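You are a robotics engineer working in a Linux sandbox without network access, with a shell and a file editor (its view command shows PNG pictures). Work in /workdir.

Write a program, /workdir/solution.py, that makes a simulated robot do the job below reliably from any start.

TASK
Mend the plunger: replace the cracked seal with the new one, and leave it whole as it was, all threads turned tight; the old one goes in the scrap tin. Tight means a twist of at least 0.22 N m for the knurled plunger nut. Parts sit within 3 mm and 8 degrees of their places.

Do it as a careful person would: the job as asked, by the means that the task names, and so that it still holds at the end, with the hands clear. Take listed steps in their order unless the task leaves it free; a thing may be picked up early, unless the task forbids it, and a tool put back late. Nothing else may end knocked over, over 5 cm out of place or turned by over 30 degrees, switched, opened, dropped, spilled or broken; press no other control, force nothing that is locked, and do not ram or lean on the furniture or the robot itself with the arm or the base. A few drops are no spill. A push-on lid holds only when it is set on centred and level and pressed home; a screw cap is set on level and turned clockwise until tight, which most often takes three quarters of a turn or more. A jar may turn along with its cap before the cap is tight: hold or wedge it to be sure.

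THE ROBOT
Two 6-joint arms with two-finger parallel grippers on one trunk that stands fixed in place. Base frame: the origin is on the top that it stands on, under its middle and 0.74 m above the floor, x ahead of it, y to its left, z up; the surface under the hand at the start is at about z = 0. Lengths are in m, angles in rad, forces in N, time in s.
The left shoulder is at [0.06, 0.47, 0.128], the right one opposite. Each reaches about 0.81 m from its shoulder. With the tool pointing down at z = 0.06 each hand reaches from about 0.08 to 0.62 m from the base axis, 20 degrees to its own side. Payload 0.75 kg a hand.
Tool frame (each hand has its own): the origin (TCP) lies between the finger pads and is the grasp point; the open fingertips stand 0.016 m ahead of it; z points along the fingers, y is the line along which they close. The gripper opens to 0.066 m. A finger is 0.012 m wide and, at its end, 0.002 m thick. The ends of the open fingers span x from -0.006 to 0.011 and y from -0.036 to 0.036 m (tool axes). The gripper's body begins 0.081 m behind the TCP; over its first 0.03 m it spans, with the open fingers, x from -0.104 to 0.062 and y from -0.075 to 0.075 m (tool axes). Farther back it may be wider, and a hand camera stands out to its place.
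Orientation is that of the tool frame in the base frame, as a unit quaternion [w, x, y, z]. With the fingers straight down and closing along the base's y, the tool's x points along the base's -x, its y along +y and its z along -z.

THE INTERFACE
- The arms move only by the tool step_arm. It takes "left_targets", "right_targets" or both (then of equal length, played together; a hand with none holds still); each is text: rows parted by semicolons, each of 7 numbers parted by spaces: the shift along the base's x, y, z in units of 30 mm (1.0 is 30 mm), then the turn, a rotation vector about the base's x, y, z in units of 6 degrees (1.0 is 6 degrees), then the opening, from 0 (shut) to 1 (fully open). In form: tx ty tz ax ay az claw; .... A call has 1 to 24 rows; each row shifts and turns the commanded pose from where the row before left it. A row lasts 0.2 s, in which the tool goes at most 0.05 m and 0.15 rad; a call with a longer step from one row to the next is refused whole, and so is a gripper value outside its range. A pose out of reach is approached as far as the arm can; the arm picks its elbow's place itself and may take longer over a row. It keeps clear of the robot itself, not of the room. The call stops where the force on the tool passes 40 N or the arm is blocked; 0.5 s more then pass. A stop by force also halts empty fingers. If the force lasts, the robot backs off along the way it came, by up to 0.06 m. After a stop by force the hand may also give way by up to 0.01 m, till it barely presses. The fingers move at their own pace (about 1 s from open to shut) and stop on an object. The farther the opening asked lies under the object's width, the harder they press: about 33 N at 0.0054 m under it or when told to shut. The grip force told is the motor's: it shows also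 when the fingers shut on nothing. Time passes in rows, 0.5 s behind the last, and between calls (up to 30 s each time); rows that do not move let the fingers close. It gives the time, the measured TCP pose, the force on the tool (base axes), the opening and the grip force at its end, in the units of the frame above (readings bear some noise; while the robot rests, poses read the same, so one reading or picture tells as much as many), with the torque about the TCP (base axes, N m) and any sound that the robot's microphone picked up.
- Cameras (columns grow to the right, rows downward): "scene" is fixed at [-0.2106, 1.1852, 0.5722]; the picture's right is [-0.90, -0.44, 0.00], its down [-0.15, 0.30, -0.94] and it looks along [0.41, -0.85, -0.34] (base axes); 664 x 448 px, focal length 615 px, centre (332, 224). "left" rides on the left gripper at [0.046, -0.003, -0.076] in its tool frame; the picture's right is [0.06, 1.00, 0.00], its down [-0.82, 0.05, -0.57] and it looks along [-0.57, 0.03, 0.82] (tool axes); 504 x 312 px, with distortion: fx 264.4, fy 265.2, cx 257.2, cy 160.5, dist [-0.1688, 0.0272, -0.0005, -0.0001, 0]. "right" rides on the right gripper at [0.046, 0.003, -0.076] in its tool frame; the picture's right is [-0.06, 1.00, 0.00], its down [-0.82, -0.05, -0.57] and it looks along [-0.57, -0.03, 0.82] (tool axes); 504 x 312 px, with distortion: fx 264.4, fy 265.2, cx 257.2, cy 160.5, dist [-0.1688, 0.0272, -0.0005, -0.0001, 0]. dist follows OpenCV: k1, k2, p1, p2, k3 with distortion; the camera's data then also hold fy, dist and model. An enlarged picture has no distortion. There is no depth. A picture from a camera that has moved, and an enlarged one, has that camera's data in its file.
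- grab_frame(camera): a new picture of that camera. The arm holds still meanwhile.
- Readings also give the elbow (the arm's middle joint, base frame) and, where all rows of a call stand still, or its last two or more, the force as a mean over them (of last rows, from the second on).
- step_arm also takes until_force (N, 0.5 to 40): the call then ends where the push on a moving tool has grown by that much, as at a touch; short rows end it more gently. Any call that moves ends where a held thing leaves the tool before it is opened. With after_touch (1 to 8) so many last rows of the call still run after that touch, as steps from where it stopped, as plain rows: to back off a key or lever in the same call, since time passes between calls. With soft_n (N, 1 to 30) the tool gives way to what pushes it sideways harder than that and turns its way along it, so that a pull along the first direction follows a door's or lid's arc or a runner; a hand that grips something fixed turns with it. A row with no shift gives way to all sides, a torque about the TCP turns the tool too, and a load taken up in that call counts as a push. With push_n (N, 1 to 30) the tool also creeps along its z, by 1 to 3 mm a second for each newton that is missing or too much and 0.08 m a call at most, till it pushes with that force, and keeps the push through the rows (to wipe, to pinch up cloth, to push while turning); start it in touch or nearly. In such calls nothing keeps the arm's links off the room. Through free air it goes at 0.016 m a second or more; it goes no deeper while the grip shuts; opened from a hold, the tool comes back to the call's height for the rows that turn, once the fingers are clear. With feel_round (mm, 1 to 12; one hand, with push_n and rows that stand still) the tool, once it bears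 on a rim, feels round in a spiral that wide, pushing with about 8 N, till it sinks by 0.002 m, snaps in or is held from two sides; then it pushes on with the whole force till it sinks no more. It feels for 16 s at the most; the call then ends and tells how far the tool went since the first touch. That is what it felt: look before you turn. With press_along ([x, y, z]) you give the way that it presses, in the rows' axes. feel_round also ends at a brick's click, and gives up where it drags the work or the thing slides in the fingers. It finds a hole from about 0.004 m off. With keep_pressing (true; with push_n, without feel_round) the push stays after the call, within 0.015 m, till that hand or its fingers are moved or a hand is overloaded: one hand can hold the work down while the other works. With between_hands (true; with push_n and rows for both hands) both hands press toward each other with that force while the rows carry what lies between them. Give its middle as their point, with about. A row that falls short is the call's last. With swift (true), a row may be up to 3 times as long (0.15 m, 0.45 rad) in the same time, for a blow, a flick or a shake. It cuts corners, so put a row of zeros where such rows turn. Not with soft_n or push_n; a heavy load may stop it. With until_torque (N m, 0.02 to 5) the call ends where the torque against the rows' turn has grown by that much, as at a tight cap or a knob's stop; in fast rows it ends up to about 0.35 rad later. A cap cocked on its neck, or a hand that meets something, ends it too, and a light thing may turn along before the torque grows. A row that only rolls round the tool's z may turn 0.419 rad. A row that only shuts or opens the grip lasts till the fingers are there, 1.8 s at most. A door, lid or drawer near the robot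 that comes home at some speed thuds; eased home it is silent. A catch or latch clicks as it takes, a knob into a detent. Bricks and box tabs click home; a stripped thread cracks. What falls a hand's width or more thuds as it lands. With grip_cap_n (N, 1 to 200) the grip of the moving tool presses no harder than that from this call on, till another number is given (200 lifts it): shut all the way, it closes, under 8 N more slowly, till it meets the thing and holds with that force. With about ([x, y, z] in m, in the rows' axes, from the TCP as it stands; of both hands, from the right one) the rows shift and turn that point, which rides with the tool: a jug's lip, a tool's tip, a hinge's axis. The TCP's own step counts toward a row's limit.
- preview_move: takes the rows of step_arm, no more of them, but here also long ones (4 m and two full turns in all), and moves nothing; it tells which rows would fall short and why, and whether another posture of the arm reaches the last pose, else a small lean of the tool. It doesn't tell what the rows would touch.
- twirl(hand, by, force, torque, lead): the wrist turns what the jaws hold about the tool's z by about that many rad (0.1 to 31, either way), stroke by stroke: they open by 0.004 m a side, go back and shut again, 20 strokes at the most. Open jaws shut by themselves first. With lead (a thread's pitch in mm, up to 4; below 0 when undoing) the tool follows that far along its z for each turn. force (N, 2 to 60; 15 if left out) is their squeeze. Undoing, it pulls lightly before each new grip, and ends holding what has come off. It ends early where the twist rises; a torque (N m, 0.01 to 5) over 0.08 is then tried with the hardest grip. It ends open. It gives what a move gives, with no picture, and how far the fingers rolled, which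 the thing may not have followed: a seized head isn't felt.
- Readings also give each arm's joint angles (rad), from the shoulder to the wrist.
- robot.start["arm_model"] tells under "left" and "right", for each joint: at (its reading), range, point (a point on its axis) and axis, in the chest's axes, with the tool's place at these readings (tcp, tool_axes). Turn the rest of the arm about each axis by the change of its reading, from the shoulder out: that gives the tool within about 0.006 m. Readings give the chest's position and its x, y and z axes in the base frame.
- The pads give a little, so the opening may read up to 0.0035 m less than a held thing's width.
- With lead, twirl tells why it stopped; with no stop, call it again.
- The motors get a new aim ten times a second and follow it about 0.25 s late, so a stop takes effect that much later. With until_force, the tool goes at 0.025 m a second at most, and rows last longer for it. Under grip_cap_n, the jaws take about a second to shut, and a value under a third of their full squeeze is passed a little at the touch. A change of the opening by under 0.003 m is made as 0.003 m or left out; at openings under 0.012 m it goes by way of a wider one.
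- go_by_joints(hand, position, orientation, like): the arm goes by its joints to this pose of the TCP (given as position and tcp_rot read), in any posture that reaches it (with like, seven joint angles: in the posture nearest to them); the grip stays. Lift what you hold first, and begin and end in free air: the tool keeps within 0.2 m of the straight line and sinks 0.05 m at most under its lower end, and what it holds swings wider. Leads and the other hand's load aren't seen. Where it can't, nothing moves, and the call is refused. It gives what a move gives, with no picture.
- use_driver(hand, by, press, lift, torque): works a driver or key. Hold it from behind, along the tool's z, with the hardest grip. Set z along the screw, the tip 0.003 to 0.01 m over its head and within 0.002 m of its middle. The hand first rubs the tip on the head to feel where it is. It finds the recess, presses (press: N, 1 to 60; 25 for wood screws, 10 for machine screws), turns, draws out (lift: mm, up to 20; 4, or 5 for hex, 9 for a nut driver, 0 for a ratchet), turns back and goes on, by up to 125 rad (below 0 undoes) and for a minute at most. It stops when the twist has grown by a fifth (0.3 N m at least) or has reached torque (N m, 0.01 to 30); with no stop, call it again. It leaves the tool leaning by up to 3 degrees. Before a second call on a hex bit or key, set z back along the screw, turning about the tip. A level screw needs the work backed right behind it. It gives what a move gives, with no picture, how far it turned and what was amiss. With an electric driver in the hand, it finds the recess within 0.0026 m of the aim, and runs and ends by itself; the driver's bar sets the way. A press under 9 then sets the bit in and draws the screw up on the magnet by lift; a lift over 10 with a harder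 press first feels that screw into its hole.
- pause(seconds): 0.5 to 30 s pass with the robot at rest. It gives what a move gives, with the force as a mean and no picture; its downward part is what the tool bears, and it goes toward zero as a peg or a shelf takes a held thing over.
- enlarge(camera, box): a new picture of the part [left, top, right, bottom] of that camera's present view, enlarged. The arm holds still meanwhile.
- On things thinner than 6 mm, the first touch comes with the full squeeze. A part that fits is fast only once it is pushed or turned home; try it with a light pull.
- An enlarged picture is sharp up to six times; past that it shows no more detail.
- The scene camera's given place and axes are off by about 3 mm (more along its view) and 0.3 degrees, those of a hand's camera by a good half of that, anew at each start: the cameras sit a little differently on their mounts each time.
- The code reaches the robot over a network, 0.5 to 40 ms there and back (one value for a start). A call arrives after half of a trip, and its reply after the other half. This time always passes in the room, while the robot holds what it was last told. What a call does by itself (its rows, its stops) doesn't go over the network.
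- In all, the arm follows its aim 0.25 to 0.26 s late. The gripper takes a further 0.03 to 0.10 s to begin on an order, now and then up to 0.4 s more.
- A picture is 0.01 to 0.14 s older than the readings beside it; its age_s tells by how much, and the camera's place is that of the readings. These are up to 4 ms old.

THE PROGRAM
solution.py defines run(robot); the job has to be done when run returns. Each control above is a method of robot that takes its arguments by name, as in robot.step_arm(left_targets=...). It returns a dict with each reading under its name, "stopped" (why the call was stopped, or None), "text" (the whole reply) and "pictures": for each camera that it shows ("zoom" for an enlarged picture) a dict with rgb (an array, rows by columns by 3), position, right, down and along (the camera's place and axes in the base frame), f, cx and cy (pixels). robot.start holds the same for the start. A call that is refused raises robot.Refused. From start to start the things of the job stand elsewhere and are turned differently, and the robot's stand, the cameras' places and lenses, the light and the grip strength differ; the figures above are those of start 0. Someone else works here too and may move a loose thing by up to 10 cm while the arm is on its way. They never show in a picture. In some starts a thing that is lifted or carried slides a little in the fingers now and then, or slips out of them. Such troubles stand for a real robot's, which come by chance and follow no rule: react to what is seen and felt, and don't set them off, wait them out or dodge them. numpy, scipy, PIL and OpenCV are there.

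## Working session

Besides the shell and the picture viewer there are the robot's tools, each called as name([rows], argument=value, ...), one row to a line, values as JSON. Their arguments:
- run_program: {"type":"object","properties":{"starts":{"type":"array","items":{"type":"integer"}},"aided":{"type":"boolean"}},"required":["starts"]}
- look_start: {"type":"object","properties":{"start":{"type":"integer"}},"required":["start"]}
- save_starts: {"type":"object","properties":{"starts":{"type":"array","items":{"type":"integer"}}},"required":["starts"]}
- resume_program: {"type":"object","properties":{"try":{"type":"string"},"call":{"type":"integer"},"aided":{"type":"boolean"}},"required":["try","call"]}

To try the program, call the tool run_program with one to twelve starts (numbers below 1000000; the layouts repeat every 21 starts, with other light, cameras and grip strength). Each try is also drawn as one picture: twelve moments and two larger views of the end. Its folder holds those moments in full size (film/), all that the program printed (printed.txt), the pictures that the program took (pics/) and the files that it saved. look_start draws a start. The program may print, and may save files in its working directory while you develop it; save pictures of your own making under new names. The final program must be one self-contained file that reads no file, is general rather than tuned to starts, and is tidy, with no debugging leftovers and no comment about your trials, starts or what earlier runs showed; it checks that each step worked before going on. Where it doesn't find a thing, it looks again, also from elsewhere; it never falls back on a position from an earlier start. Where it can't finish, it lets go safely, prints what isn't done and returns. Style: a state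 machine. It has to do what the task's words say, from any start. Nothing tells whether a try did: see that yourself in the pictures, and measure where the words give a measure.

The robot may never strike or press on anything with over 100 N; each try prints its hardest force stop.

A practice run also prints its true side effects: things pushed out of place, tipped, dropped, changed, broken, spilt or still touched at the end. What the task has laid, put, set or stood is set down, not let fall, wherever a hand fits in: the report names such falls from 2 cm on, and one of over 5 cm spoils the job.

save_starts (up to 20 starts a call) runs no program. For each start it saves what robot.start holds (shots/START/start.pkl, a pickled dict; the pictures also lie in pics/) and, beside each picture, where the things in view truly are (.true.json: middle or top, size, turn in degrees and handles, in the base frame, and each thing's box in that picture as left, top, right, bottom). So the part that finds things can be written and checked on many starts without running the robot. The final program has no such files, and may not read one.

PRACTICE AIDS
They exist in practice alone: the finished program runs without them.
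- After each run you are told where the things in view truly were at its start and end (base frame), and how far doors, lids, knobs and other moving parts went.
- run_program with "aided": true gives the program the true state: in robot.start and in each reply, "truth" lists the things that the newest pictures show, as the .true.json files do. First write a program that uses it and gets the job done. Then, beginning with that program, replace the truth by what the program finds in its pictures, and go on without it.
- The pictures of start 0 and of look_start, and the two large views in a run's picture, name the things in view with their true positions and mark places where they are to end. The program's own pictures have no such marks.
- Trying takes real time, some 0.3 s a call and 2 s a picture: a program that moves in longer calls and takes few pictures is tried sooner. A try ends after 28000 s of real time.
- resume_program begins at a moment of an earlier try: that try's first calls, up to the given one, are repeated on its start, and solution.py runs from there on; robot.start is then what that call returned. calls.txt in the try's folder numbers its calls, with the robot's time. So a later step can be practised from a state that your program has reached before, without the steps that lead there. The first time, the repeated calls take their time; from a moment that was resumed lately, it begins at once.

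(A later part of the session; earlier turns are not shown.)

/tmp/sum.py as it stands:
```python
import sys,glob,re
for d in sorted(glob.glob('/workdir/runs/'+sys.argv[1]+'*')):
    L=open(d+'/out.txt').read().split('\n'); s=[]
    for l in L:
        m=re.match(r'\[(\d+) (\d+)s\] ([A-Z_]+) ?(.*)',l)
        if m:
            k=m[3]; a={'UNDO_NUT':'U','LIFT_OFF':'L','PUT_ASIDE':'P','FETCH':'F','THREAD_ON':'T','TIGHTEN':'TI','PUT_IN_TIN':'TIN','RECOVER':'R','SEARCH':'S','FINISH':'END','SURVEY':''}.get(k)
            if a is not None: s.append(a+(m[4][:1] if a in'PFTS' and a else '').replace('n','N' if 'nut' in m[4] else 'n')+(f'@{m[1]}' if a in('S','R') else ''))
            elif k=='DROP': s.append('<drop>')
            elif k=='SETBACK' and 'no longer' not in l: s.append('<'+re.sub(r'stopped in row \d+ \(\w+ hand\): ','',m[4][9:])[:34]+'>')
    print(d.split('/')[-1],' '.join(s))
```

```bash
cd /workdir && sed -n 1,620p solution.py
```

```text
"""Mends the plunger: replaces its cracked seal with the new one and puts the cracked one in the scrap tin.

The left hand unscrews the nut, lifts the rings off the rod one by one and stands them on bare table.
It then threads the new seal and the kept rings back on in their order and turns the nut tight.
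The right hand takes the cracked seal to the tin.

Things are found by fitting models of their edges to the hand cameras' pictures. The stand, which
is upright on the table, also shows how far the tool's true pose lies from the arm's readings.
Job is the state machine; a step that fails raises Setback, after which it takes stock and goes on.
"""

import itertools

import cv2
import numpy as np
from scipy.ndimage import maximum_filter1d
from scipy.spatial.transform import Rotation

MM = 0.001
DEG = np.pi / 180
UP = np.array([0.0, 0.0, 1.0])
FLIP = np.diag([-1.0, 1.0, -1.0])


# ---------------------------------------------------------------- frames

def rot(vector):
    return cv2.Rodrigues(np.asarray(vector, float))[0]


def rotvec(matrix):
    return Rotation.from_matrix(matrix).as_rotvec()


def frame(position=(0, 0, 0), rotation=np.eye(3)):
    pose = np.eye(4)
    pose[:3, :3] = rotation
    pose[:3, 3] = position
    return pose


def inv(pose):
    return frame(-pose[:3, :3].T @ pose[:3, 3], pose[:3, :3].T)


def apply(pose, points):
    return np.asarray(points, float) @ pose[:3, :3].T + pose[:3, 3]


def unit(vector):
    vector = np.asarray(vector, float)
    return vector / (np.linalg.norm(vector, axis=-1, keepdims=True) + 1e-12)


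def swing(start, end):
    """The shortest rotation that takes one direction to another."""
    axis = np.cross(unit(start), unit(end))
    return rot(unit(axis) * np.arctan2(np.linalg.norm(axis), unit(start) @ unit(end)))


def apart(first, second):
    """The distance and the angle between two poses."""
    return np.linalg.norm((first - second)[:3, 3]), np.linalg.norm(rotvec(first[:3, :3] @ second[:3, :3].T))


def wrap(angle):
    return (angle + np.pi) % (2 * np.pi) - np.pi


def turned(yaw, tilt=0.0):
    """A rotation that tips the z axis back by tilt, as seen by one who faces along yaw."""
    return rot(UP * yaw) @ rot([0, -tilt, 0])


def tilt_of(rotation, yaw):
    x, _, z = rotation[:3, 2] @ turned(yaw)
    return float(np.arctan2(-x, z))


def attitude(yaw=0.0, lean=0.0):
    """The tool's rotation with the camera facing along yaw, and the fingers down or leaning that way."""
    return turned(yaw, lean) @ FLIP


# ---------------------------------------------------------------- shapes

def circle(radius, z, count=12):
    turns = np.linspace(0, 2 * np.pi, count, endpoint=False)
    return np.c_[radius * np.cos(turns), radius * np.sin(turns), np.full(count, z)]


class Shape:
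    """Edges and solids of a thing in its own frame (given in mm; z up from its foot).

    A mirrored shape looks the same upside down; on its side it lies at the tilt given as lying.
    """

    def __init__(self, rings=(), circles=(), sides=(), lines=(), mirrored=False, lying=90 * DEG):
        self.rings = np.array(rings, float).reshape(-1, 4) * MM
        self.circles = np.array(circles, float).reshape(-1, 2) * MM
        self.sides = np.array(sides, float).reshape(-1, 3) * MM
        self.lines = np.array(lines, float).reshape(-1, 2, 3) * MM
        self.mirrored, self.lying = mirrored, lying

    def plus(self, other, height):
        both = Shape()
        both.rings = np.vstack([self.rings, other.rings + [0, 0, height, height]])
        both.circles = np.vstack([self.circles, other.circles + [0, height]])
        both.sides = np.vstack([self.sides, other.sides + [0, height, height]])
        both.lines = np.vstack([self.lines, other.lines + [0, 0, height]])
        return both

    def bulk(self):
        """The solids alone, a little enlarged: they hide what is behind them but have no edges."""
        return Shape(rings=self.rings / MM + [-1.4, 1.4, -1.4, 1.4])

    def radius(self):
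        return float(self.circles[:, 0].max())

    def height(self):
        return float(self.circles[:, 1].max())

    def hull(self):
        return np.vstack([circle(radius * 1.02, z) for radius, z in self.circles])

    def core(self):
        """Points inside the solids."""
        return np.vstack([circle(inner + (outer - inner) * out, low + (high - low) * up)
                          for inner, outer, low, high in self.rings for out in (0.3, 0.7) for up in (0.15, 0.85)])

    def spot(self, pose):
        """The point of the ground under the middle of the shape when it lies at this pose."""
        return np.r_[apply(pose, UP * self.height() / 2)[:2], apply(pose, self.hull())[:, 2].min()]

    def resting(self, spot, rotation):
        return frame(spot - self.spot(frame(rotation=rotation)), rotation)

    def inverted(self, pose):
        return pose @ frame(UP * self.height(), FLIP)

    def levelled(self, pose):
        """The pose laid flat about the shape's middle, if it is near that."""
        if abs(pose[2, 2]) < np.cos(14 * DEG):
            return pose
        middle = UP * self.height() / 2
        return frame(apply(pose, middle), swing(pose[:3, 2], UP * pose[2, 2]) @ pose[:3, :3]) @ frame(-middle)

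    def attitudes(self, sight):
        """The rotations in which the shape can rest, where they differ and show its hole along this line of sight."""
        turn = 180 if self.mirrored else 360
        poses = [(0, 0)] + [(yaw, 20 * DEG) for yaw in range(0, 360, 60)]
        poses += [(yaw, tilt + np.pi) for yaw, tilt in poses if not self.mirrored]
        poses += [(yaw, self.lying) for yaw in range(0, turn, 12)]
        rotations = [turned(yaw * DEG, tilt) for yaw, tilt in poses]
        return [rotation for rotation in rotations if abs(rotation[:, 2] @ unit(sight)) > 0.25]

    def edges(self, eye):
        """Points on the edges, their tangents and the number of the edge that each lies on."""
        points, tangents = [], []
        for radius, z in self.circles:
            points.append(circle(radius, z, int(16 + radius * 2000)))
            tangents.append(np.cross(UP, points[-1]) / radius)
        lines = list(self.lines)
        reach, bearing = np.hypot(eye[0], eye[1]), np.arctan2(eye[1], eye[0])
        for radius, low, high in self.sides:
            if reach > radius * 1.15:
                for a in bearing + np.array([-1, 1]) * np.arccos(radius / reach):
                    x, y = radius * np.cos(a), radius * np.sin(a)
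                    lines.append(np.array([[x, y, low], [x, y, high]]))
        for start, end in lines:
            count = int(np.clip(np.linalg.norm(end - start) / 0.0025, 3, 40))
            points.append(start + np.outer((np.arange(count) + 0.5) / count, end - start))
            tangents.append(np.tile(unit(end - start), (count, 1)))
        numbers = np.repeat(np.arange(len(points)), [len(p) for p in points])
        return np.vstack(points), np.vstack(tangents), numbers

    def hides(self, points, eye, grow=-0.4 * MM):
        """Which points lie behind the solids (rings: inner and outer radius, foot, top)."""
        ray = eye - points
        rise = np.where(np.abs(ray[:, 2]) < 1e-9, 1e-9, ray[:, 2])
        a = (ray[:, :2] ** 2).sum(1) + 1e-12
        b = (ray[:, :2] * points[:, :2]).sum(1)
        c = (points[:, :2] ** 2).sum(1)
        hidden = np.zeros(len(points), bool)
        for inner, outer, low, high in self.rings:
            ends = np.stack([low - grow - points[:, 2], high + grow - points[:, 2]]) / rise
            t0, t1 = np.maximum(ends.min(0), 0), np.minimum(ends.max(0), 1)
            nearest = np.clip(-b / a, t0, np.maximum(t0, t1))
            least, first, last = (a * t * t + 2 * b * t + c for t in (nearest, t0, t1))
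            hidden |= ((t1 > t0) & (least < (outer + grow) ** 2)
                       & (np.maximum(first, last) > max(inner - grow, 0) ** 2 * (inner > 0)))
        return hidden


def square(half, z, gap):
    ends = half - gap
    return ([[(-ends, s, z), (ends, s, z)] for s in (-half, half)]
            + [[(s, -ends, z), (s, ends, z)] for s in (-half, half)])


LABEL = ([[(-44, y, 15.6), (44, y, 15.6)] for y in (-45.2, -59.5)]
         + [[(x, -47, 15.6), (x, -58, 15.6)] for x in (-45.1, 45.1)])
STAND = Shape(rings=[(0, 23, 16, 34), (0, 16, 34, 48), (0, 21.5, 48.5, 55.5), (0, 7.7, 56, 128.3)],
              circles=[(21.7, 55.6), (21.7, 48.3), (6.7, 129), (23.1, 16)],
              sides=[(23.1, 17, 32), (7.8, 58, 108), (7.95, 113, 127)], lines=square(69.4, 13.6, 6) + LABEL)
SEAL = Shape(rings=[(8.3, 25, 0, 4), (22, 25.2, 3, 14)],
             circles=[(25.5, 15.3), (22.4, 14), (20.5, 4), (8.3, 4), (8.2, 0.3), (24.7, 0)])
SPACER = Shape(rings=[(8.3, 19.5, 0.4, 25.6)], sides=[(20, 2, 24)], mirrored=True,
               circles=[(20, 25.2), (20, 0.6), (9.1, 26), (9.1, 0), (8.3, 24.8), (8.3, 1.2)])
FOLLOWER = Shape(rings=[(8.3, 19.7, 0, 10), (8.3, 13.7, 10, 24.6)], sides=[(14, 12, 24), (20, 1, 9)],
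                 circles=[(20, 9.7), (20, 0.3), (14, 24.5), (8.3, 25), (8.3, 1)], lying=112 * DEG)
NUT = Shape(rings=[(8.3, 16.4, 0.4, 15.6)], sides=[(16.8, 2, 14)], mirrored=True,
            circles=[(16.8, 15.5), (16.8, 0.4), (9.3, 16), (9.3, 0), (8.3, 14.6), (8.3, 1.4)])
TIN = Shape(lines=square(64, 34.5, 14))


def finger_edges(gap):
    lines = []
    for side in (-1, 1):
        y = side * gap / 2 / MM
        lines += [[(8.2, y, 15.5), (-0.6, y, 15.5)], [(-1.5, y, 14), (-7.1, y, -16.5)],
                  [(9, y + side * 3, 14), (13, y + side * 13, -8.5)]]
    return Shape(lines=lines)


def finger_hull(gap, side):
    corners = np.array([(9, 0, 15.5), (-1.5, 0, 15.5), (9, 2.5, 15.5), (-1.5, 2.5, 15.5),
                        (-14, 0, -55), (18, 0, -55), (-14, 60, -55), (18, 32, -41), (18, 60, -55)]) * MM
    return (corners + [0, gap / 2, 0]) * [1, side, 1]


# ---------------------------------------------------------------- pictures

class View:
    """One picture with its lens, and a mask of the pixels that show the room."""

    def __init__(self, picture):
        self.rgb = np.asarray(picture["rgb"])
        self.height, self.width = self.rgb.shape[:2]
        self.focal = np.array([picture["f"], picture.get("fy", picture["f"])], float)
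        self.centre = np.array([picture["cx"], picture["cy"]], float) - 0.5
        self.dist = np.array(picture.get("dist", np.zeros(5)), float)
        across, along = unit(picture["right"]), unit(picture["along"])
        down = unit(np.cross(along, across))
        self.pose = frame(picture["position"], np.stack([np.cross(down, along), down, along], 1))
        self.smooth = cv2.GaussianBlur(self.rgb.astype(np.float32), (0, 0), 0.8)
        mix = np.array([[1 / 3, 1 / 3, 1 / 3], [1, -1, 0], [0.5, 0.5, -1]], np.float32)
        self.tones = (np.sqrt(self.smooth + 6) * 20) @ mix.T
        self.hues = np.log((self.smooth[..., [0, 2]] + 4) / (self.smooth[..., [1]] + 4))
        self.free = np.ones((self.height, self.width), np.uint8)
        self.eye = self.pose

    def pixels(self, points):
        """Pixels of points in the camera's frame."""
        depth = np.maximum(points[..., 2], 1e-3)
        x, y = points[..., 0] / depth, points[..., 1] / depth
        k1, k2, p1, p2, k3 = self.dist
        rr = np.minimum(x * x + y * y, 4.0)
        radial = 1 + rr * (k1 + rr * (k2 + rr * k3))
        bent = np.stack([x * radial + 2 * p1 * x * y + p2 * (rr + 2 * x * x),
                         y * radial + 2 * p2 * x * y + p1 * (rr + 2 * y * y)], -1)
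        return bent * self.focal + self.centre

    def sample(self, image, pixels):
        pixels = np.clip(pixels, -1e4, 1e4).astype(np.float32)
        flat = pixels if pixels.ndim == 3 else pixels[None]
        found = cv2.remap(image, flat, None, cv2.INTER_LINEAR, borderMode=cv2.BORDER_REPLICATE)
        return found if pixels.ndim == 3 else found[0]

    def contrast(self, pixels, directions):
        ahead, behind = (self.sample(self.tones, pixels + step * directions) for step in (1.5, -1.5))
        return np.linalg.norm(ahead - behind, axis=-1)

    def shows(self, pixels, margin=2):
        u, v = np.moveaxis(np.rint(np.clip(pixels, -1e4, 1e4)).astype(int), -1, 0)
        inside = (u >= margin) & (u < self.width - margin) & (v >= margin) & (v < self.height - margin)
        return inside & (self.free[np.clip(v, 0, self.height - 1), np.clip(u, 0, self.width - 1)] > 0)

    def box(self, point, size):
        """The part of the picture that shows a ball of this size (m) round a point of the room."""
        local = apply(inv(self.eye), point)
        whole = np.array([self.width, self.height])
        half = whole * min(0.5, size / 2 * self.focal[1] / local[2] / self.height)
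        middle = np.clip(self.pixels(local), half, whole - half)
        return np.rint(np.r_[middle - half, middle + half]).astype(int).tolist()

    def cover(self, corners, margin):
        """Masks the convex body with these corners (camera's frame)."""
        steps = np.linspace(0, 1, 6)[:, None, None, None]
        points = (corners[:, None] * steps + corners[None] * (1 - steps)).reshape(-1, 3)
        hull = cv2.convexHull(np.clip(self.pixels(points), -3000, 3000).astype(np.int32))
        cv2.fillConvexPoly(self.free, hull, 0)
        cv2.polylines(self.free, [hull], True, 0, int(2 * margin + 1))


class Fit:
    """A shape's pose in the camera's frame, fitted to the picture's edges.

    The pose given is the prior; spread holds its standard deviations: shifts along and
    turns about the shape's own axes, the turns being taken about the pivot.
    """

    def __init__(self, view, shape, pose, spread, reach, pivot=(0, 0, 0), screens=()):
        self.view, self.shape, self.screens = view, shape, screens
        self.prior, self.pivot = pose, np.asarray(pivot, float)
        self.spread = np.asarray(spread, float)
        self.change = np.zeros(6)
        fine = 1.5 + 0.002 * view.focal[0]
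        for width in np.geomspace(max(reach, fine), fine, 5):
            self.step(width)
        self.pose = self.moved(self.change)

    def moved(self, change):
        turn = rot(change[3:])
        return self.prior @ frame(change[:3] + self.pivot - turn @ self.pivot, turn)

    def step(self, width):
        view, pose = self.view, self.moved(self.change)
        points, pixels, normals, numbers = outline(view, self.shape, pose, self.screens)
        self.count, self.support, self.doubt = len(points), 0.0, self.spread
        if len(points) < 8:
            return
        offsets, strength = edge_peaks(view, pixels, normals, width * 1.6)
        rows, start = np.arange(len(points)), self.change.copy()

        def across(change):
            return ((view.pixels(apply(self.moved(change), points)) - pixels) * normals).sum(1)

        slopes = np.stack([across(start + e * 1e-5) for e in np.eye(6)], 1) / 1e-5 * self.spread
        for sigma in width * np.array([0.8, 0.6, 0.45, 0.35]):
            gaps = offsets - (slopes @ ((self.change - start) / self.spread))[:, None]
            likely = strength * np.exp(-0.5 * (gaps / sigma) ** 2)
            best = likely.argmax(1)
            weight = likely[rows, best] / (likely.sum(1) + 0.15) / (2.5 * sigma) ** 2
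            normal = (slopes.T * weight) @ slopes + np.eye(6)
            pull = slopes.T @ (weight * gaps[rows, best]) - self.change / self.spread
            self.change = self.change + np.linalg.solve(normal, pull) * self.spread
        self.found = (np.abs(gaps[rows, best]) < 2 * sigma) & (strength[rows, best] > 0.15)
        self.support = float(self.found.mean())
        self.doubt = np.sqrt(np.diag(np.linalg.inv(normal))) * self.spread
        self.marks = pixels, normals, gaps[rows, best], numbers
        self.edges = pixels + offsets[rows, best, None] * normals, normals


class PartFit(Fit):
    """The fit of a loose part.

    Its merit (0 to 1) tells how well its edges run with the picture's on all sides; edges that
    all run one way, like the grain of wood, have none.
    """

    def __init__(self, view, shape, pose):
        self.pose, self.merit, self.evidence = inv(view.eye) @ pose, 0.0, -np.inf
        scale, flat = view.focal[0] / self.pose[2, 3], abs(pose[2, 2]) > 0.99
        spread = [4 * MM] * 3 + [0.04 if flat else 0.1] * 2 + [1e-5]
        for reach in (2.5 * MM, 1.5 * MM):
            super().__init__(view, shape, self.pose, spread, reach * scale, UP * shape.height() / 2)
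        self.place = view.eye @ self.pose
        self.edge_on = abs(self.pose[:3, 2] @ unit(apply(self.pose, self.pivot))) < 0.22
        if self.count < 30:
            return
        pixels, normals = self.edges
        aside = normals[:, ::-1] * [1, -1]
        across, along = (sum(view.contrast(pixels + k * aside, way) ** 2 for k in (-2, 0, 2))
                         for way in (normals, aside))
        spots = pixels @ [1, 1j]
        weights = shares(spots, 2 * MM * scale)
        agreed = weights * (self.found & (across > 3 * along))
        sides = np.cos(np.angle(spots - np.average(spots, weights=weights))[:, None] - np.arange(8) * np.pi / 4) > 0.7
        by_side = agreed @ sides / (weights @ sides + 0.02 * weights.sum())
        both_ways = np.linalg.eigvalsh((normals.T * agreed) @ normals)[0] / weights.sum()
        self.merit = (0.6 * agreed.sum() / weights.sum() + 0.4 * np.sort(by_side)[:3].mean()) * min(1, 10 * both_ways)
        propped = not flat and abs(pose[2, 2]) > 0.8
        self.evidence = (self.merit - (0.47 if propped else 0.4)) * np.sqrt(weights.sum())


def shares(spots, size):
    """Weights by which points (complex numbers) that crowd together count as one edge."""
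    return 1 / np.exp(-0.5 * (np.abs(spots[:, None] - spots) / size) ** 2).sum(1)


def outline(view, shape, pose, screens=()):
    """The visible edge points of a shape at a pose, with their pixels and normals."""
    eye = inv(pose)[:3, 3]
    points, tangents, numbers = shape.edges(eye)
    placed = apply(pose, points)
    pixels = view.pixels(placed)
    keep = view.shows(pixels) & (placed[:, 2] > 0.01) & ~shape.hides(points, eye)
    for screen, screen_pose in screens:
        back = inv(screen_pose)
        keep &= ~screen.hides(apply(back, placed), back[:3, 3], 1.0 * MM)
    ahead = unit(view.pixels(apply(pose, points[keep] + tangents[keep] * 1e-4)) - pixels[keep])
    return points[keep], pixels[keep], ahead[:, ::-1] * [1, -1], numbers[keep]


def edge_peaks(view, pixels, normals, reach):
    """Along each normal: where the colour changes most (to a part of a pixel) and how much (0 to 1)."""
    steps = np.arange(-int(reach) - 3, int(reach) + 4.0)
    grid = pixels[:, None] + steps[None, :, None] * normals[:, None]
    aside = (normals[:, ::-1] * [1, -1])[:, None] * 1.5
    profile = sum(view.sample(view.tones, grid + k * aside) for k in (-1, 0, 1)) / 3
    change = np.linalg.norm(profile[:, 2:] - profile[:, :-2], axis=2)
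    before, here, after = change[:, :-2], change[:, 1:-1], change[:, 2:]
    peak = (here >= before) & (here > after) & view.shows(grid[:, 2:-2], 1)
    nudge = np.clip(0.5 * (before - after) / np.minimum(before - 2 * here + after, -1e-6), -0.5, 0.5)
    return steps[2:-2] + nudge, peak * here ** 2 / (here ** 2 + 14.0 ** 2)


def slide(view, shape, pose, reach, screens=()):
    """Shifts a pose so that its edges lie best on the picture's, within reach (columns, rows)."""
    points, pixels, normals, _ = outline(view, shape, pose, screens)
    if len(pixels) < 8:
        return 0.0, pose
    spans = [np.arange(-int(far / 1.5), int(far / 1.5) + 1) * 1.5 for far in reach]
    shifts = np.stack(np.meshgrid(*spans), -1).reshape(-1, 2)
    some = slice(None, None, 1 + len(pixels) // 250)
    spots, normals = pixels[None, some] + shifts[:, None], normals[some]
    change = view.contrast(spots, normals)
    scores = (change ** 2 / (change ** 2 + 20.0 ** 2) * view.shows(spots)).mean(1)
    depth = np.median(apply(pose, points)[:, 2])
    return scores.max(), frame(np.r_[shifts[scores.argmax()] / view.focal * depth, 0]) @ pose


def best_fit(view, shape, poses, spread, reach, pivot=(0, 0, 0), screens=()):
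    """The best fit that starts from the first pose as it is, or from any slid by up to reach (angles)."""
    fits = [Fit(view, shape, poses[0], spread, 0.015 * view.focal[0], pivot, screens)]
    if fits[0].support < 0.85 or fits[0].count < 60:
        slid = [slide(view, shape, pose, np.asarray(reach) * view.focal, screens) for pose in poses]
        slid.sort(key=lambda found: -found[0])
        fits += [Fit(view, shape, pose, spread, wide * view.focal[0], pivot, screens)
                 for _, pose in slid[:3] for wide in (0.012, 0.028)]
    most = max(fit.count for fit in fits)
    return max(fits, key=lambda fit: fit.support * (fit.count > 0.6 * most))


# ---------------------------------------------------------------- finding things on the table

HUES = {"grey": (0.0, 0.04), "table": (-0.09, -0.24), "wood": (0.25, -0.41),
        "orange": (0.47, -0.58), "red": (0.68, -0.22), "brass": (0.25, -0.95)}
TOP = np.array([[0.0, -0.45], [0.56, 0.72]])


def on_top(points, margin=0.0):
    return np.all((points[..., :2] > TOP[0] - margin) & (points[..., :2] < TOP[1] + margin), axis=-1)


def hue_names(hues):
    """The nearest named colour for each pair log(red / green), log(blue / green)."""
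    gaps = ((hues[..., None, :] - np.array(list(HUES.values()), np.float32)) ** 2).sum(-1)
    return np.array(list(HUES))[gaps.argmin(-1)]


def colours_of(view, shape, pose):
    """Which of brass, orange and grey the part that shows at this pose can be; glare leaves two of them."""
    pixels = view.pixels(apply(inv(view.eye) @ pose, shape.core()))
    red, blue = np.median(view.sample(view.hues, pixels), axis=0)
    if red < 0.2 and np.median(view.sample(view.smooth, pixels).max(-1)) > 240:
        return {"brass", "grey" if blue > -0.42 else "orange"}
    return {"grey" if blue > -0.42 else "brass" if red + blue < -0.35 else "orange"}


class Plan:
    """A picture laid flat on the level plane at height z."""

    def __init__(self, view, z, area, step):
        x, y = np.meshgrid(*(np.arange(low, high, step) for low, high in np.transpose(area)), indexing="ij")
        self.view, self.points = view, np.stack([x, y, np.full(x.shape, z)], -1)
        local = apply(inv(view.eye), self.points)
        self.pixels = view.pixels(local)
        distance = np.linalg.norm(local, axis=-1)
        self.seen = view.shows(self.pixels) & (local[..., 2] > 0.5 * distance) & (view.eye[2, 3] - z > 0.2 * distance)

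    def colours(self):
        return hue_names(self.view.sample(self.view.hues, self.pixels))

    def brightness(self):
        return self.view.sample(self.view.smooth, self.pixels).mean(-1)

    def grain(self):
        """The edges' directions as complex numbers of twice their angle, up to 1 long."""
        tones = self.view.sample(self.view.tones, self.pixels)
        slope = cv2.Sobel(tones, -1, 0, 1) / 4 + 1j * cv2.Sobel(tones, -1, 1, 0) / 4
        inside = cv2.erode(self.seen.astype(np.uint8), np.ones((3, 3)))
        return (slope ** 2).sum(-1) / ((np.abs(slope) ** 2).sum(-1) + 12.0 ** 2) * inside


def correlate(image, kernel):
    return cv2.filter2D(image.astype(np.float32), -1, kernel.astype(np.float32), borderType=cv2.BORDER_CONSTANT)


def disc(radius, step):
    """A square of offsets round a middle, as complex numbers."""
    span = np.arange(-int(radius / step), int(radius / step) + 1) * step
    return span[:, None] + 1j * span[None]


def find_square(view, colour, half, z):
    """How well (0 to 1) a square of this colour shows in the picture, and its pose."""
    step = 3 * MM
    plan = Plan(view, z, TOP, step)
    colours, brightness = plan.colours(), plan.brightness()
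    alike, table = colours == colour, plan.seen & (colours == "table")
    if colour == "grey" and table.any():
        alike &= brightness < 1.6 * np.median(brightness[table])
    votes, best = np.where(alike, 1.0, -1.0) * plan.seen, (0.0, np.eye(4))
    for yaw in np.arange(0, 90, 4) * DEG:
        offsets = disc(1.5 * (half + 0.02), step) * np.exp(-1j * yaw)
        out = np.maximum(np.abs(offsets.real), np.abs(offsets.imag)) - half
        inner, outer = (out < 0) & (out > -0.03), (out > 0) & (out < 0.02)
        scores = correlate(votes + 0.6 * plan.seen, inner / inner.sum() - 0.7 * outer / outer.sum()) / 1.88
        at = np.unravel_index(scores.argmax(), scores.shape)
        if scores[at] > best[0]:
            best = float(scores[at]), frame(plan.points[at] * [1, 1, 0], rot(UP * yaw))
    return best


def find_shape(view, shape, spot, reach, rotations=None):
    """For each rotation: how well the shape's edges show at rest within reach of a spot, and its pose there."""
    step, half, level, eye = 1.25 * MM, 44, spot[2] + 0.012, view.eye[:3, 3]
    span = (int(reach / step) + half) * step
    plan = Plan(view, level, [spot[:2] - span, spot[:2] + span + step / 2], step)
    grain = plan.grain()
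    grain = cv2.GaussianBlur(np.dstack([grain.real, grain.imag]).astype(np.float32), (0, 0), 0.7)
    if np.abs(grain).max() < 0.25:
        return []

    def cast(points):
        flat = eye + (points - eye) * ((level - eye[2]) / (points[:, 2] - eye[2]))[:, None] - spot
        return (flat[:, 0] + 1j * flat[:, 1]) / step

    found = []
    for rotation in rotations or shape.attitudes(eye - spot):
        pose = shape.resting(spot, rotation)
        own_eye = apply(inv(pose), eye)
        points, tangents, _ = shape.edges(own_eye)
        keep = ~shape.hides(points, own_eye)
        cells = cast(apply(pose, points[keep]))
        across = np.exp(2j * np.angle(1j * (cast(apply(pose, (points + tangents * 1e-4)[keep])) - cells)))
        at = np.clip(np.rint([cells.real, cells.imag]).astype(int) + half, 0, 2 * half)
        kernel = np.zeros((2 * half + 1, 2 * half + 1, 2), np.float32)
        weights = shares(cells, 1.6)
        across *= weights / np.sqrt(weights.sum())
        np.add.at(kernel, tuple(at), np.c_[across.real, across.imag])
        scores = cv2.matchTemplate(grain, kernel, cv2.TM_CCORR)
        row, column = np.unravel_index(scores.argmax(), scores.shape)
        shift = (plan.points[row + half, column + half] - spot) * [1, 1, 0]
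        found.append((float(scores[row, column]), frame(shift) @ pose))
    return sorted(found, key=lambda match: -match[0])


def fit_shape(view, shape, spot, reach):
    """The best fit of a shape that lies within reach of a spot, whichever way up, and shows its hole."""
    tiles = int(np.ceil(reach / (0.12 * np.linalg.norm(view.eye[:3, 3] - spot))))
    span = (np.arange(tiles) * 2 + 1 - tiles) * reach / tiles
    matches = [match for shift in itertools.product(span, span, (2 * MM, 13 * MM))
               for match in find_shape(view, shape, spot * [1, 1, 0] + shift, reach / tiles)]
    matches.sort(key=lambda match: -match[0])
    flat = [pose for _, pose in matches if abs(pose[2, 2]) > 0.9]
    lying = [pose for _, pose in matches if abs(pose[2, 2]) < 0.9]
    fits = [PartFit(view, shape, pose) for pose in flat[:8] + lying[:8]]
    return max((fit for fit in fits if not fit.edge_on), key=lambda fit: fit.evidence, default=None)


class Table:
    """Where the table has been seen to be bare."""

    STEP = 4 * MM

    def __init__(self):
        self.bare = None

    def note(self, view):
        plan = Plan(view, 0.0, TOP, self.STEP)
        if self.bare is None:
            self.bare, self.points = np.zeros(plan.seen.shape, bool), plan.points
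        self.bare[plan.seen] = (plan.colours() == "table")[plan.seen]

    def room(self, taken):
        """Each place's distance from the nearest thing; taken lists more of them (middle, radius)."""
        bare = cv2.medianBlur(self.bare.astype(np.uint8), 3)
        room = cv2.distanceTransform(np.pad(bare, 1), cv2.DIST_L2, 5)[1:-1, 1:-1] * self.STEP
        for middle, radius in taken:
            room = np.minimum(room, np.linalg.norm(self.points[..., :2] - middle[:2], axis=-1) - radius)
        return room


class Clutter:
    """The known things on the table, as upright blocks with rounded corners."""

    def __init__(self):
        self.blocks = []

    def add(self, pose, top, radius, half=(0, 0)):
        self.blocks.append((inv(pose)[:2], top, radius, np.array(half)))

    def heights(self, points, margin):
        """How high the things stand within a margin of each point."""
        heights = np.zeros(points.shape[:-1])
        for back, top, radius, half in self.blocks:
            out = np.maximum(np.abs(points @ back[:, :3].T + back[:, 3]) - half, 0)
            heights = np.maximum(heights, top * (np.hypot(out[..., 0], out[..., 1]) < radius + margin))
        return heights

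    def depths(self, poses, points, margin, floor=0.0):
        """For each pose, how far it would have to rise for these points to clear everything."""
        placed = np.array([apply(pose, points) for pose in poses])
        return (np.maximum(self.heights(placed, margin), floor) - placed[..., 2]).max(-1)


# ---------------------------------------------------------------- one arm

class Setback(Exception):
    """A step did not work: the job takes stock and tries again."""


class Arm:
    """Moves one arm by its readings, and leads each joint across the dead band of its friction."""

    JOINTS = [0, 1, 3, 4, 5, 6]
    SLACK = np.array([0.8, 1.5, 1.5, 1.5, 1.5, 4.0]) * 0.001
```

```bash
cd /workdir && python3 /tmp/sum.py 038; for s in 527282 625713 403899; do echo == $s; cat runs/038_start$s/printed.txt; grep -n -i "stop" runs/038_start$s/calls.txt | cut -c1-260 | head -20; done; head -c 1500 runs/038_start527282/calls.txt; cat /tmp/show.py
```

```text
== 527282
Setback in fetch: stopped in row 1 (left hand): the force on the tool passed its limit at 44 N (the readings are from after the stop); the commanded pose is now the measured one
Done: the new seal is in, the nut is tight and the cracked seal lies in the tin.
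== 625713
Setback in thread_on: stopped in row 4 (left hand): the force on the tool passed its limit at 40 N (the readings are from after the stop); the commanded pose is now the measured one
Done: the new seal is in, the nut is tight and the cracked seal lies in the tin.
== 403899
Setback in fetch: the fingers missed the cracked seal
Done: the new seal is in, the nut is tight and the cracked seal lies in the tin.
1 2.0 s go_by_joints
2 3.3 s go_by_joints
3 3.3 s grab_frame
4 6.7 s step_arm
5 6.7 s grab_frame
6 11.0 s step_arm
7 11.0 s grab_frame
8 14.8 s enlarge
9 18.6 s step_arm
10 18.6 s enlarge
11 22.8 s step_arm
12 22.8 s enlarge
13 24.0 s step_arm
14 24.0 s enlarge
15 24.9 s step_arm
16 27.0 s step_arm
17 27.0 s enlarge
18 27.7 s step_arm
19 28.9 s step_arm
20 29.6 s step_arm
21 30.7 s step_arm
22 34.0 s step_arm
23 35.5 s step_arm
24 38.9 s step_arm
25 38.9 s enlarge
26 39.7 s step_arm
27 40.4 s step_arm
28 41.1 s step_arm
29 41.8 s step_arm
30 42.5 s step_arm
31 43.2 s step_arm
32 44.0 s step_arm
33 45.1 s step_arm
34 48.4 s step_arm
35 49.3 s step_arm
36 52.6 s step_arm
37 52.6 s enlarge
38 53.4 s step_arm
39 54.1 s step_arm
40 55.0 s step_arm
41 55.7 s step_arm
42 56.9 s step_arm
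43 60.2 s step_arm
44 61.1 s step_arm
45 64.4 s step_arm
46 64.4 s enlarge
47 65.3 s step_arm
48 66.5 s step_arm
49 69.8 s step_arm
50 71.1 s step_arm
51 74.4 s step_arm
52 74.4 s enlarge
53 75.2 s step_arm
54 75.9 s step_arm
55 77.0 s step_arm
56 80.3 s step_arm
57 81.2 s step_arm
58 84.6 s step_arm
59 84.6 s enlarge
60 85.4 s step_arm
61 86.1 s step_arm
62 87.3 s step_arm
63 90.7 s step_arm
64 91.6 s step_arm
65 94.9 s step_arm
66 94.9 s enlarge
67 95.9 s step_arm
68 96.6 s step_arm
69 97.3 s step_arm
70 98.0 s step_arm
71 98.7 s step_arm
72 99.8 s step_arm
73 102.0 s step_arm
74 102.9 s step_arm
75 105.0 s step_arm
76 105.0 s enlarge
77 105.8 s step_arm
78 106.5 s step_arm
79 107.2 s step_arm
80 1import pickle,sys,cv2,numpy as np
d=sys.argv[1]; L=pickle.load(open(f'/workdir/runs/{d}/log.pkl','rb'))
want=[int(a) for a in sys.argv[2:]]
tiles=[]
for e in L:
    c=int(e['tag'].split()[-1])
    if c not in want or 'pic' not in e: continue
    im=cv2.imdecode(e['pic']['jpg'],1)[...,::-1].copy()
    s=640/im.shape[1]; im=cv2.resize(im,None,fx=s,fy=s)
    cols=[(0,255,0),(255,255,0),(0,255,255),(255,0,255)]
    for i,f in enumerate(e['fits']):
        for p,ok in zip(f['px'],f['found']):
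            cv2.circle(im,(int((p[0]+.5)*s),int((p[1]+.5)*s)),1,cols[i%4] if ok else (0,0,255),-1)
    cv2.putText(im,e['tag']+' '+' '.join(f"{f['who']}{f['support']:.2f}" for f in e['fits']),(4,14),0,0.45,(255,255,255),1)
    tiles.append(cv2.resize(im,(640,396)))
if len(tiles)%2 and len(tiles)>1: tiles.append(tiles[0]*0)
im=tiles[0] if len(tiles)==1 else np.vstack([np.hstack(tiles[i:i+2]) for i in range(0,len(tiles),2)])
cv2.imwrite('/tmp/show.png',im)Traceback (most recent call last):
  File "/tmp/sum.py", line 3, in <module>
    L=open(d+'/out.txt').read().split('\n'); s=[]
      ~~~~^^^^^^^^^^^^^^
FileNotFoundError: [Errno 2] No such file or directory: '/workdir/runs/038_start182553/out.txt'
```

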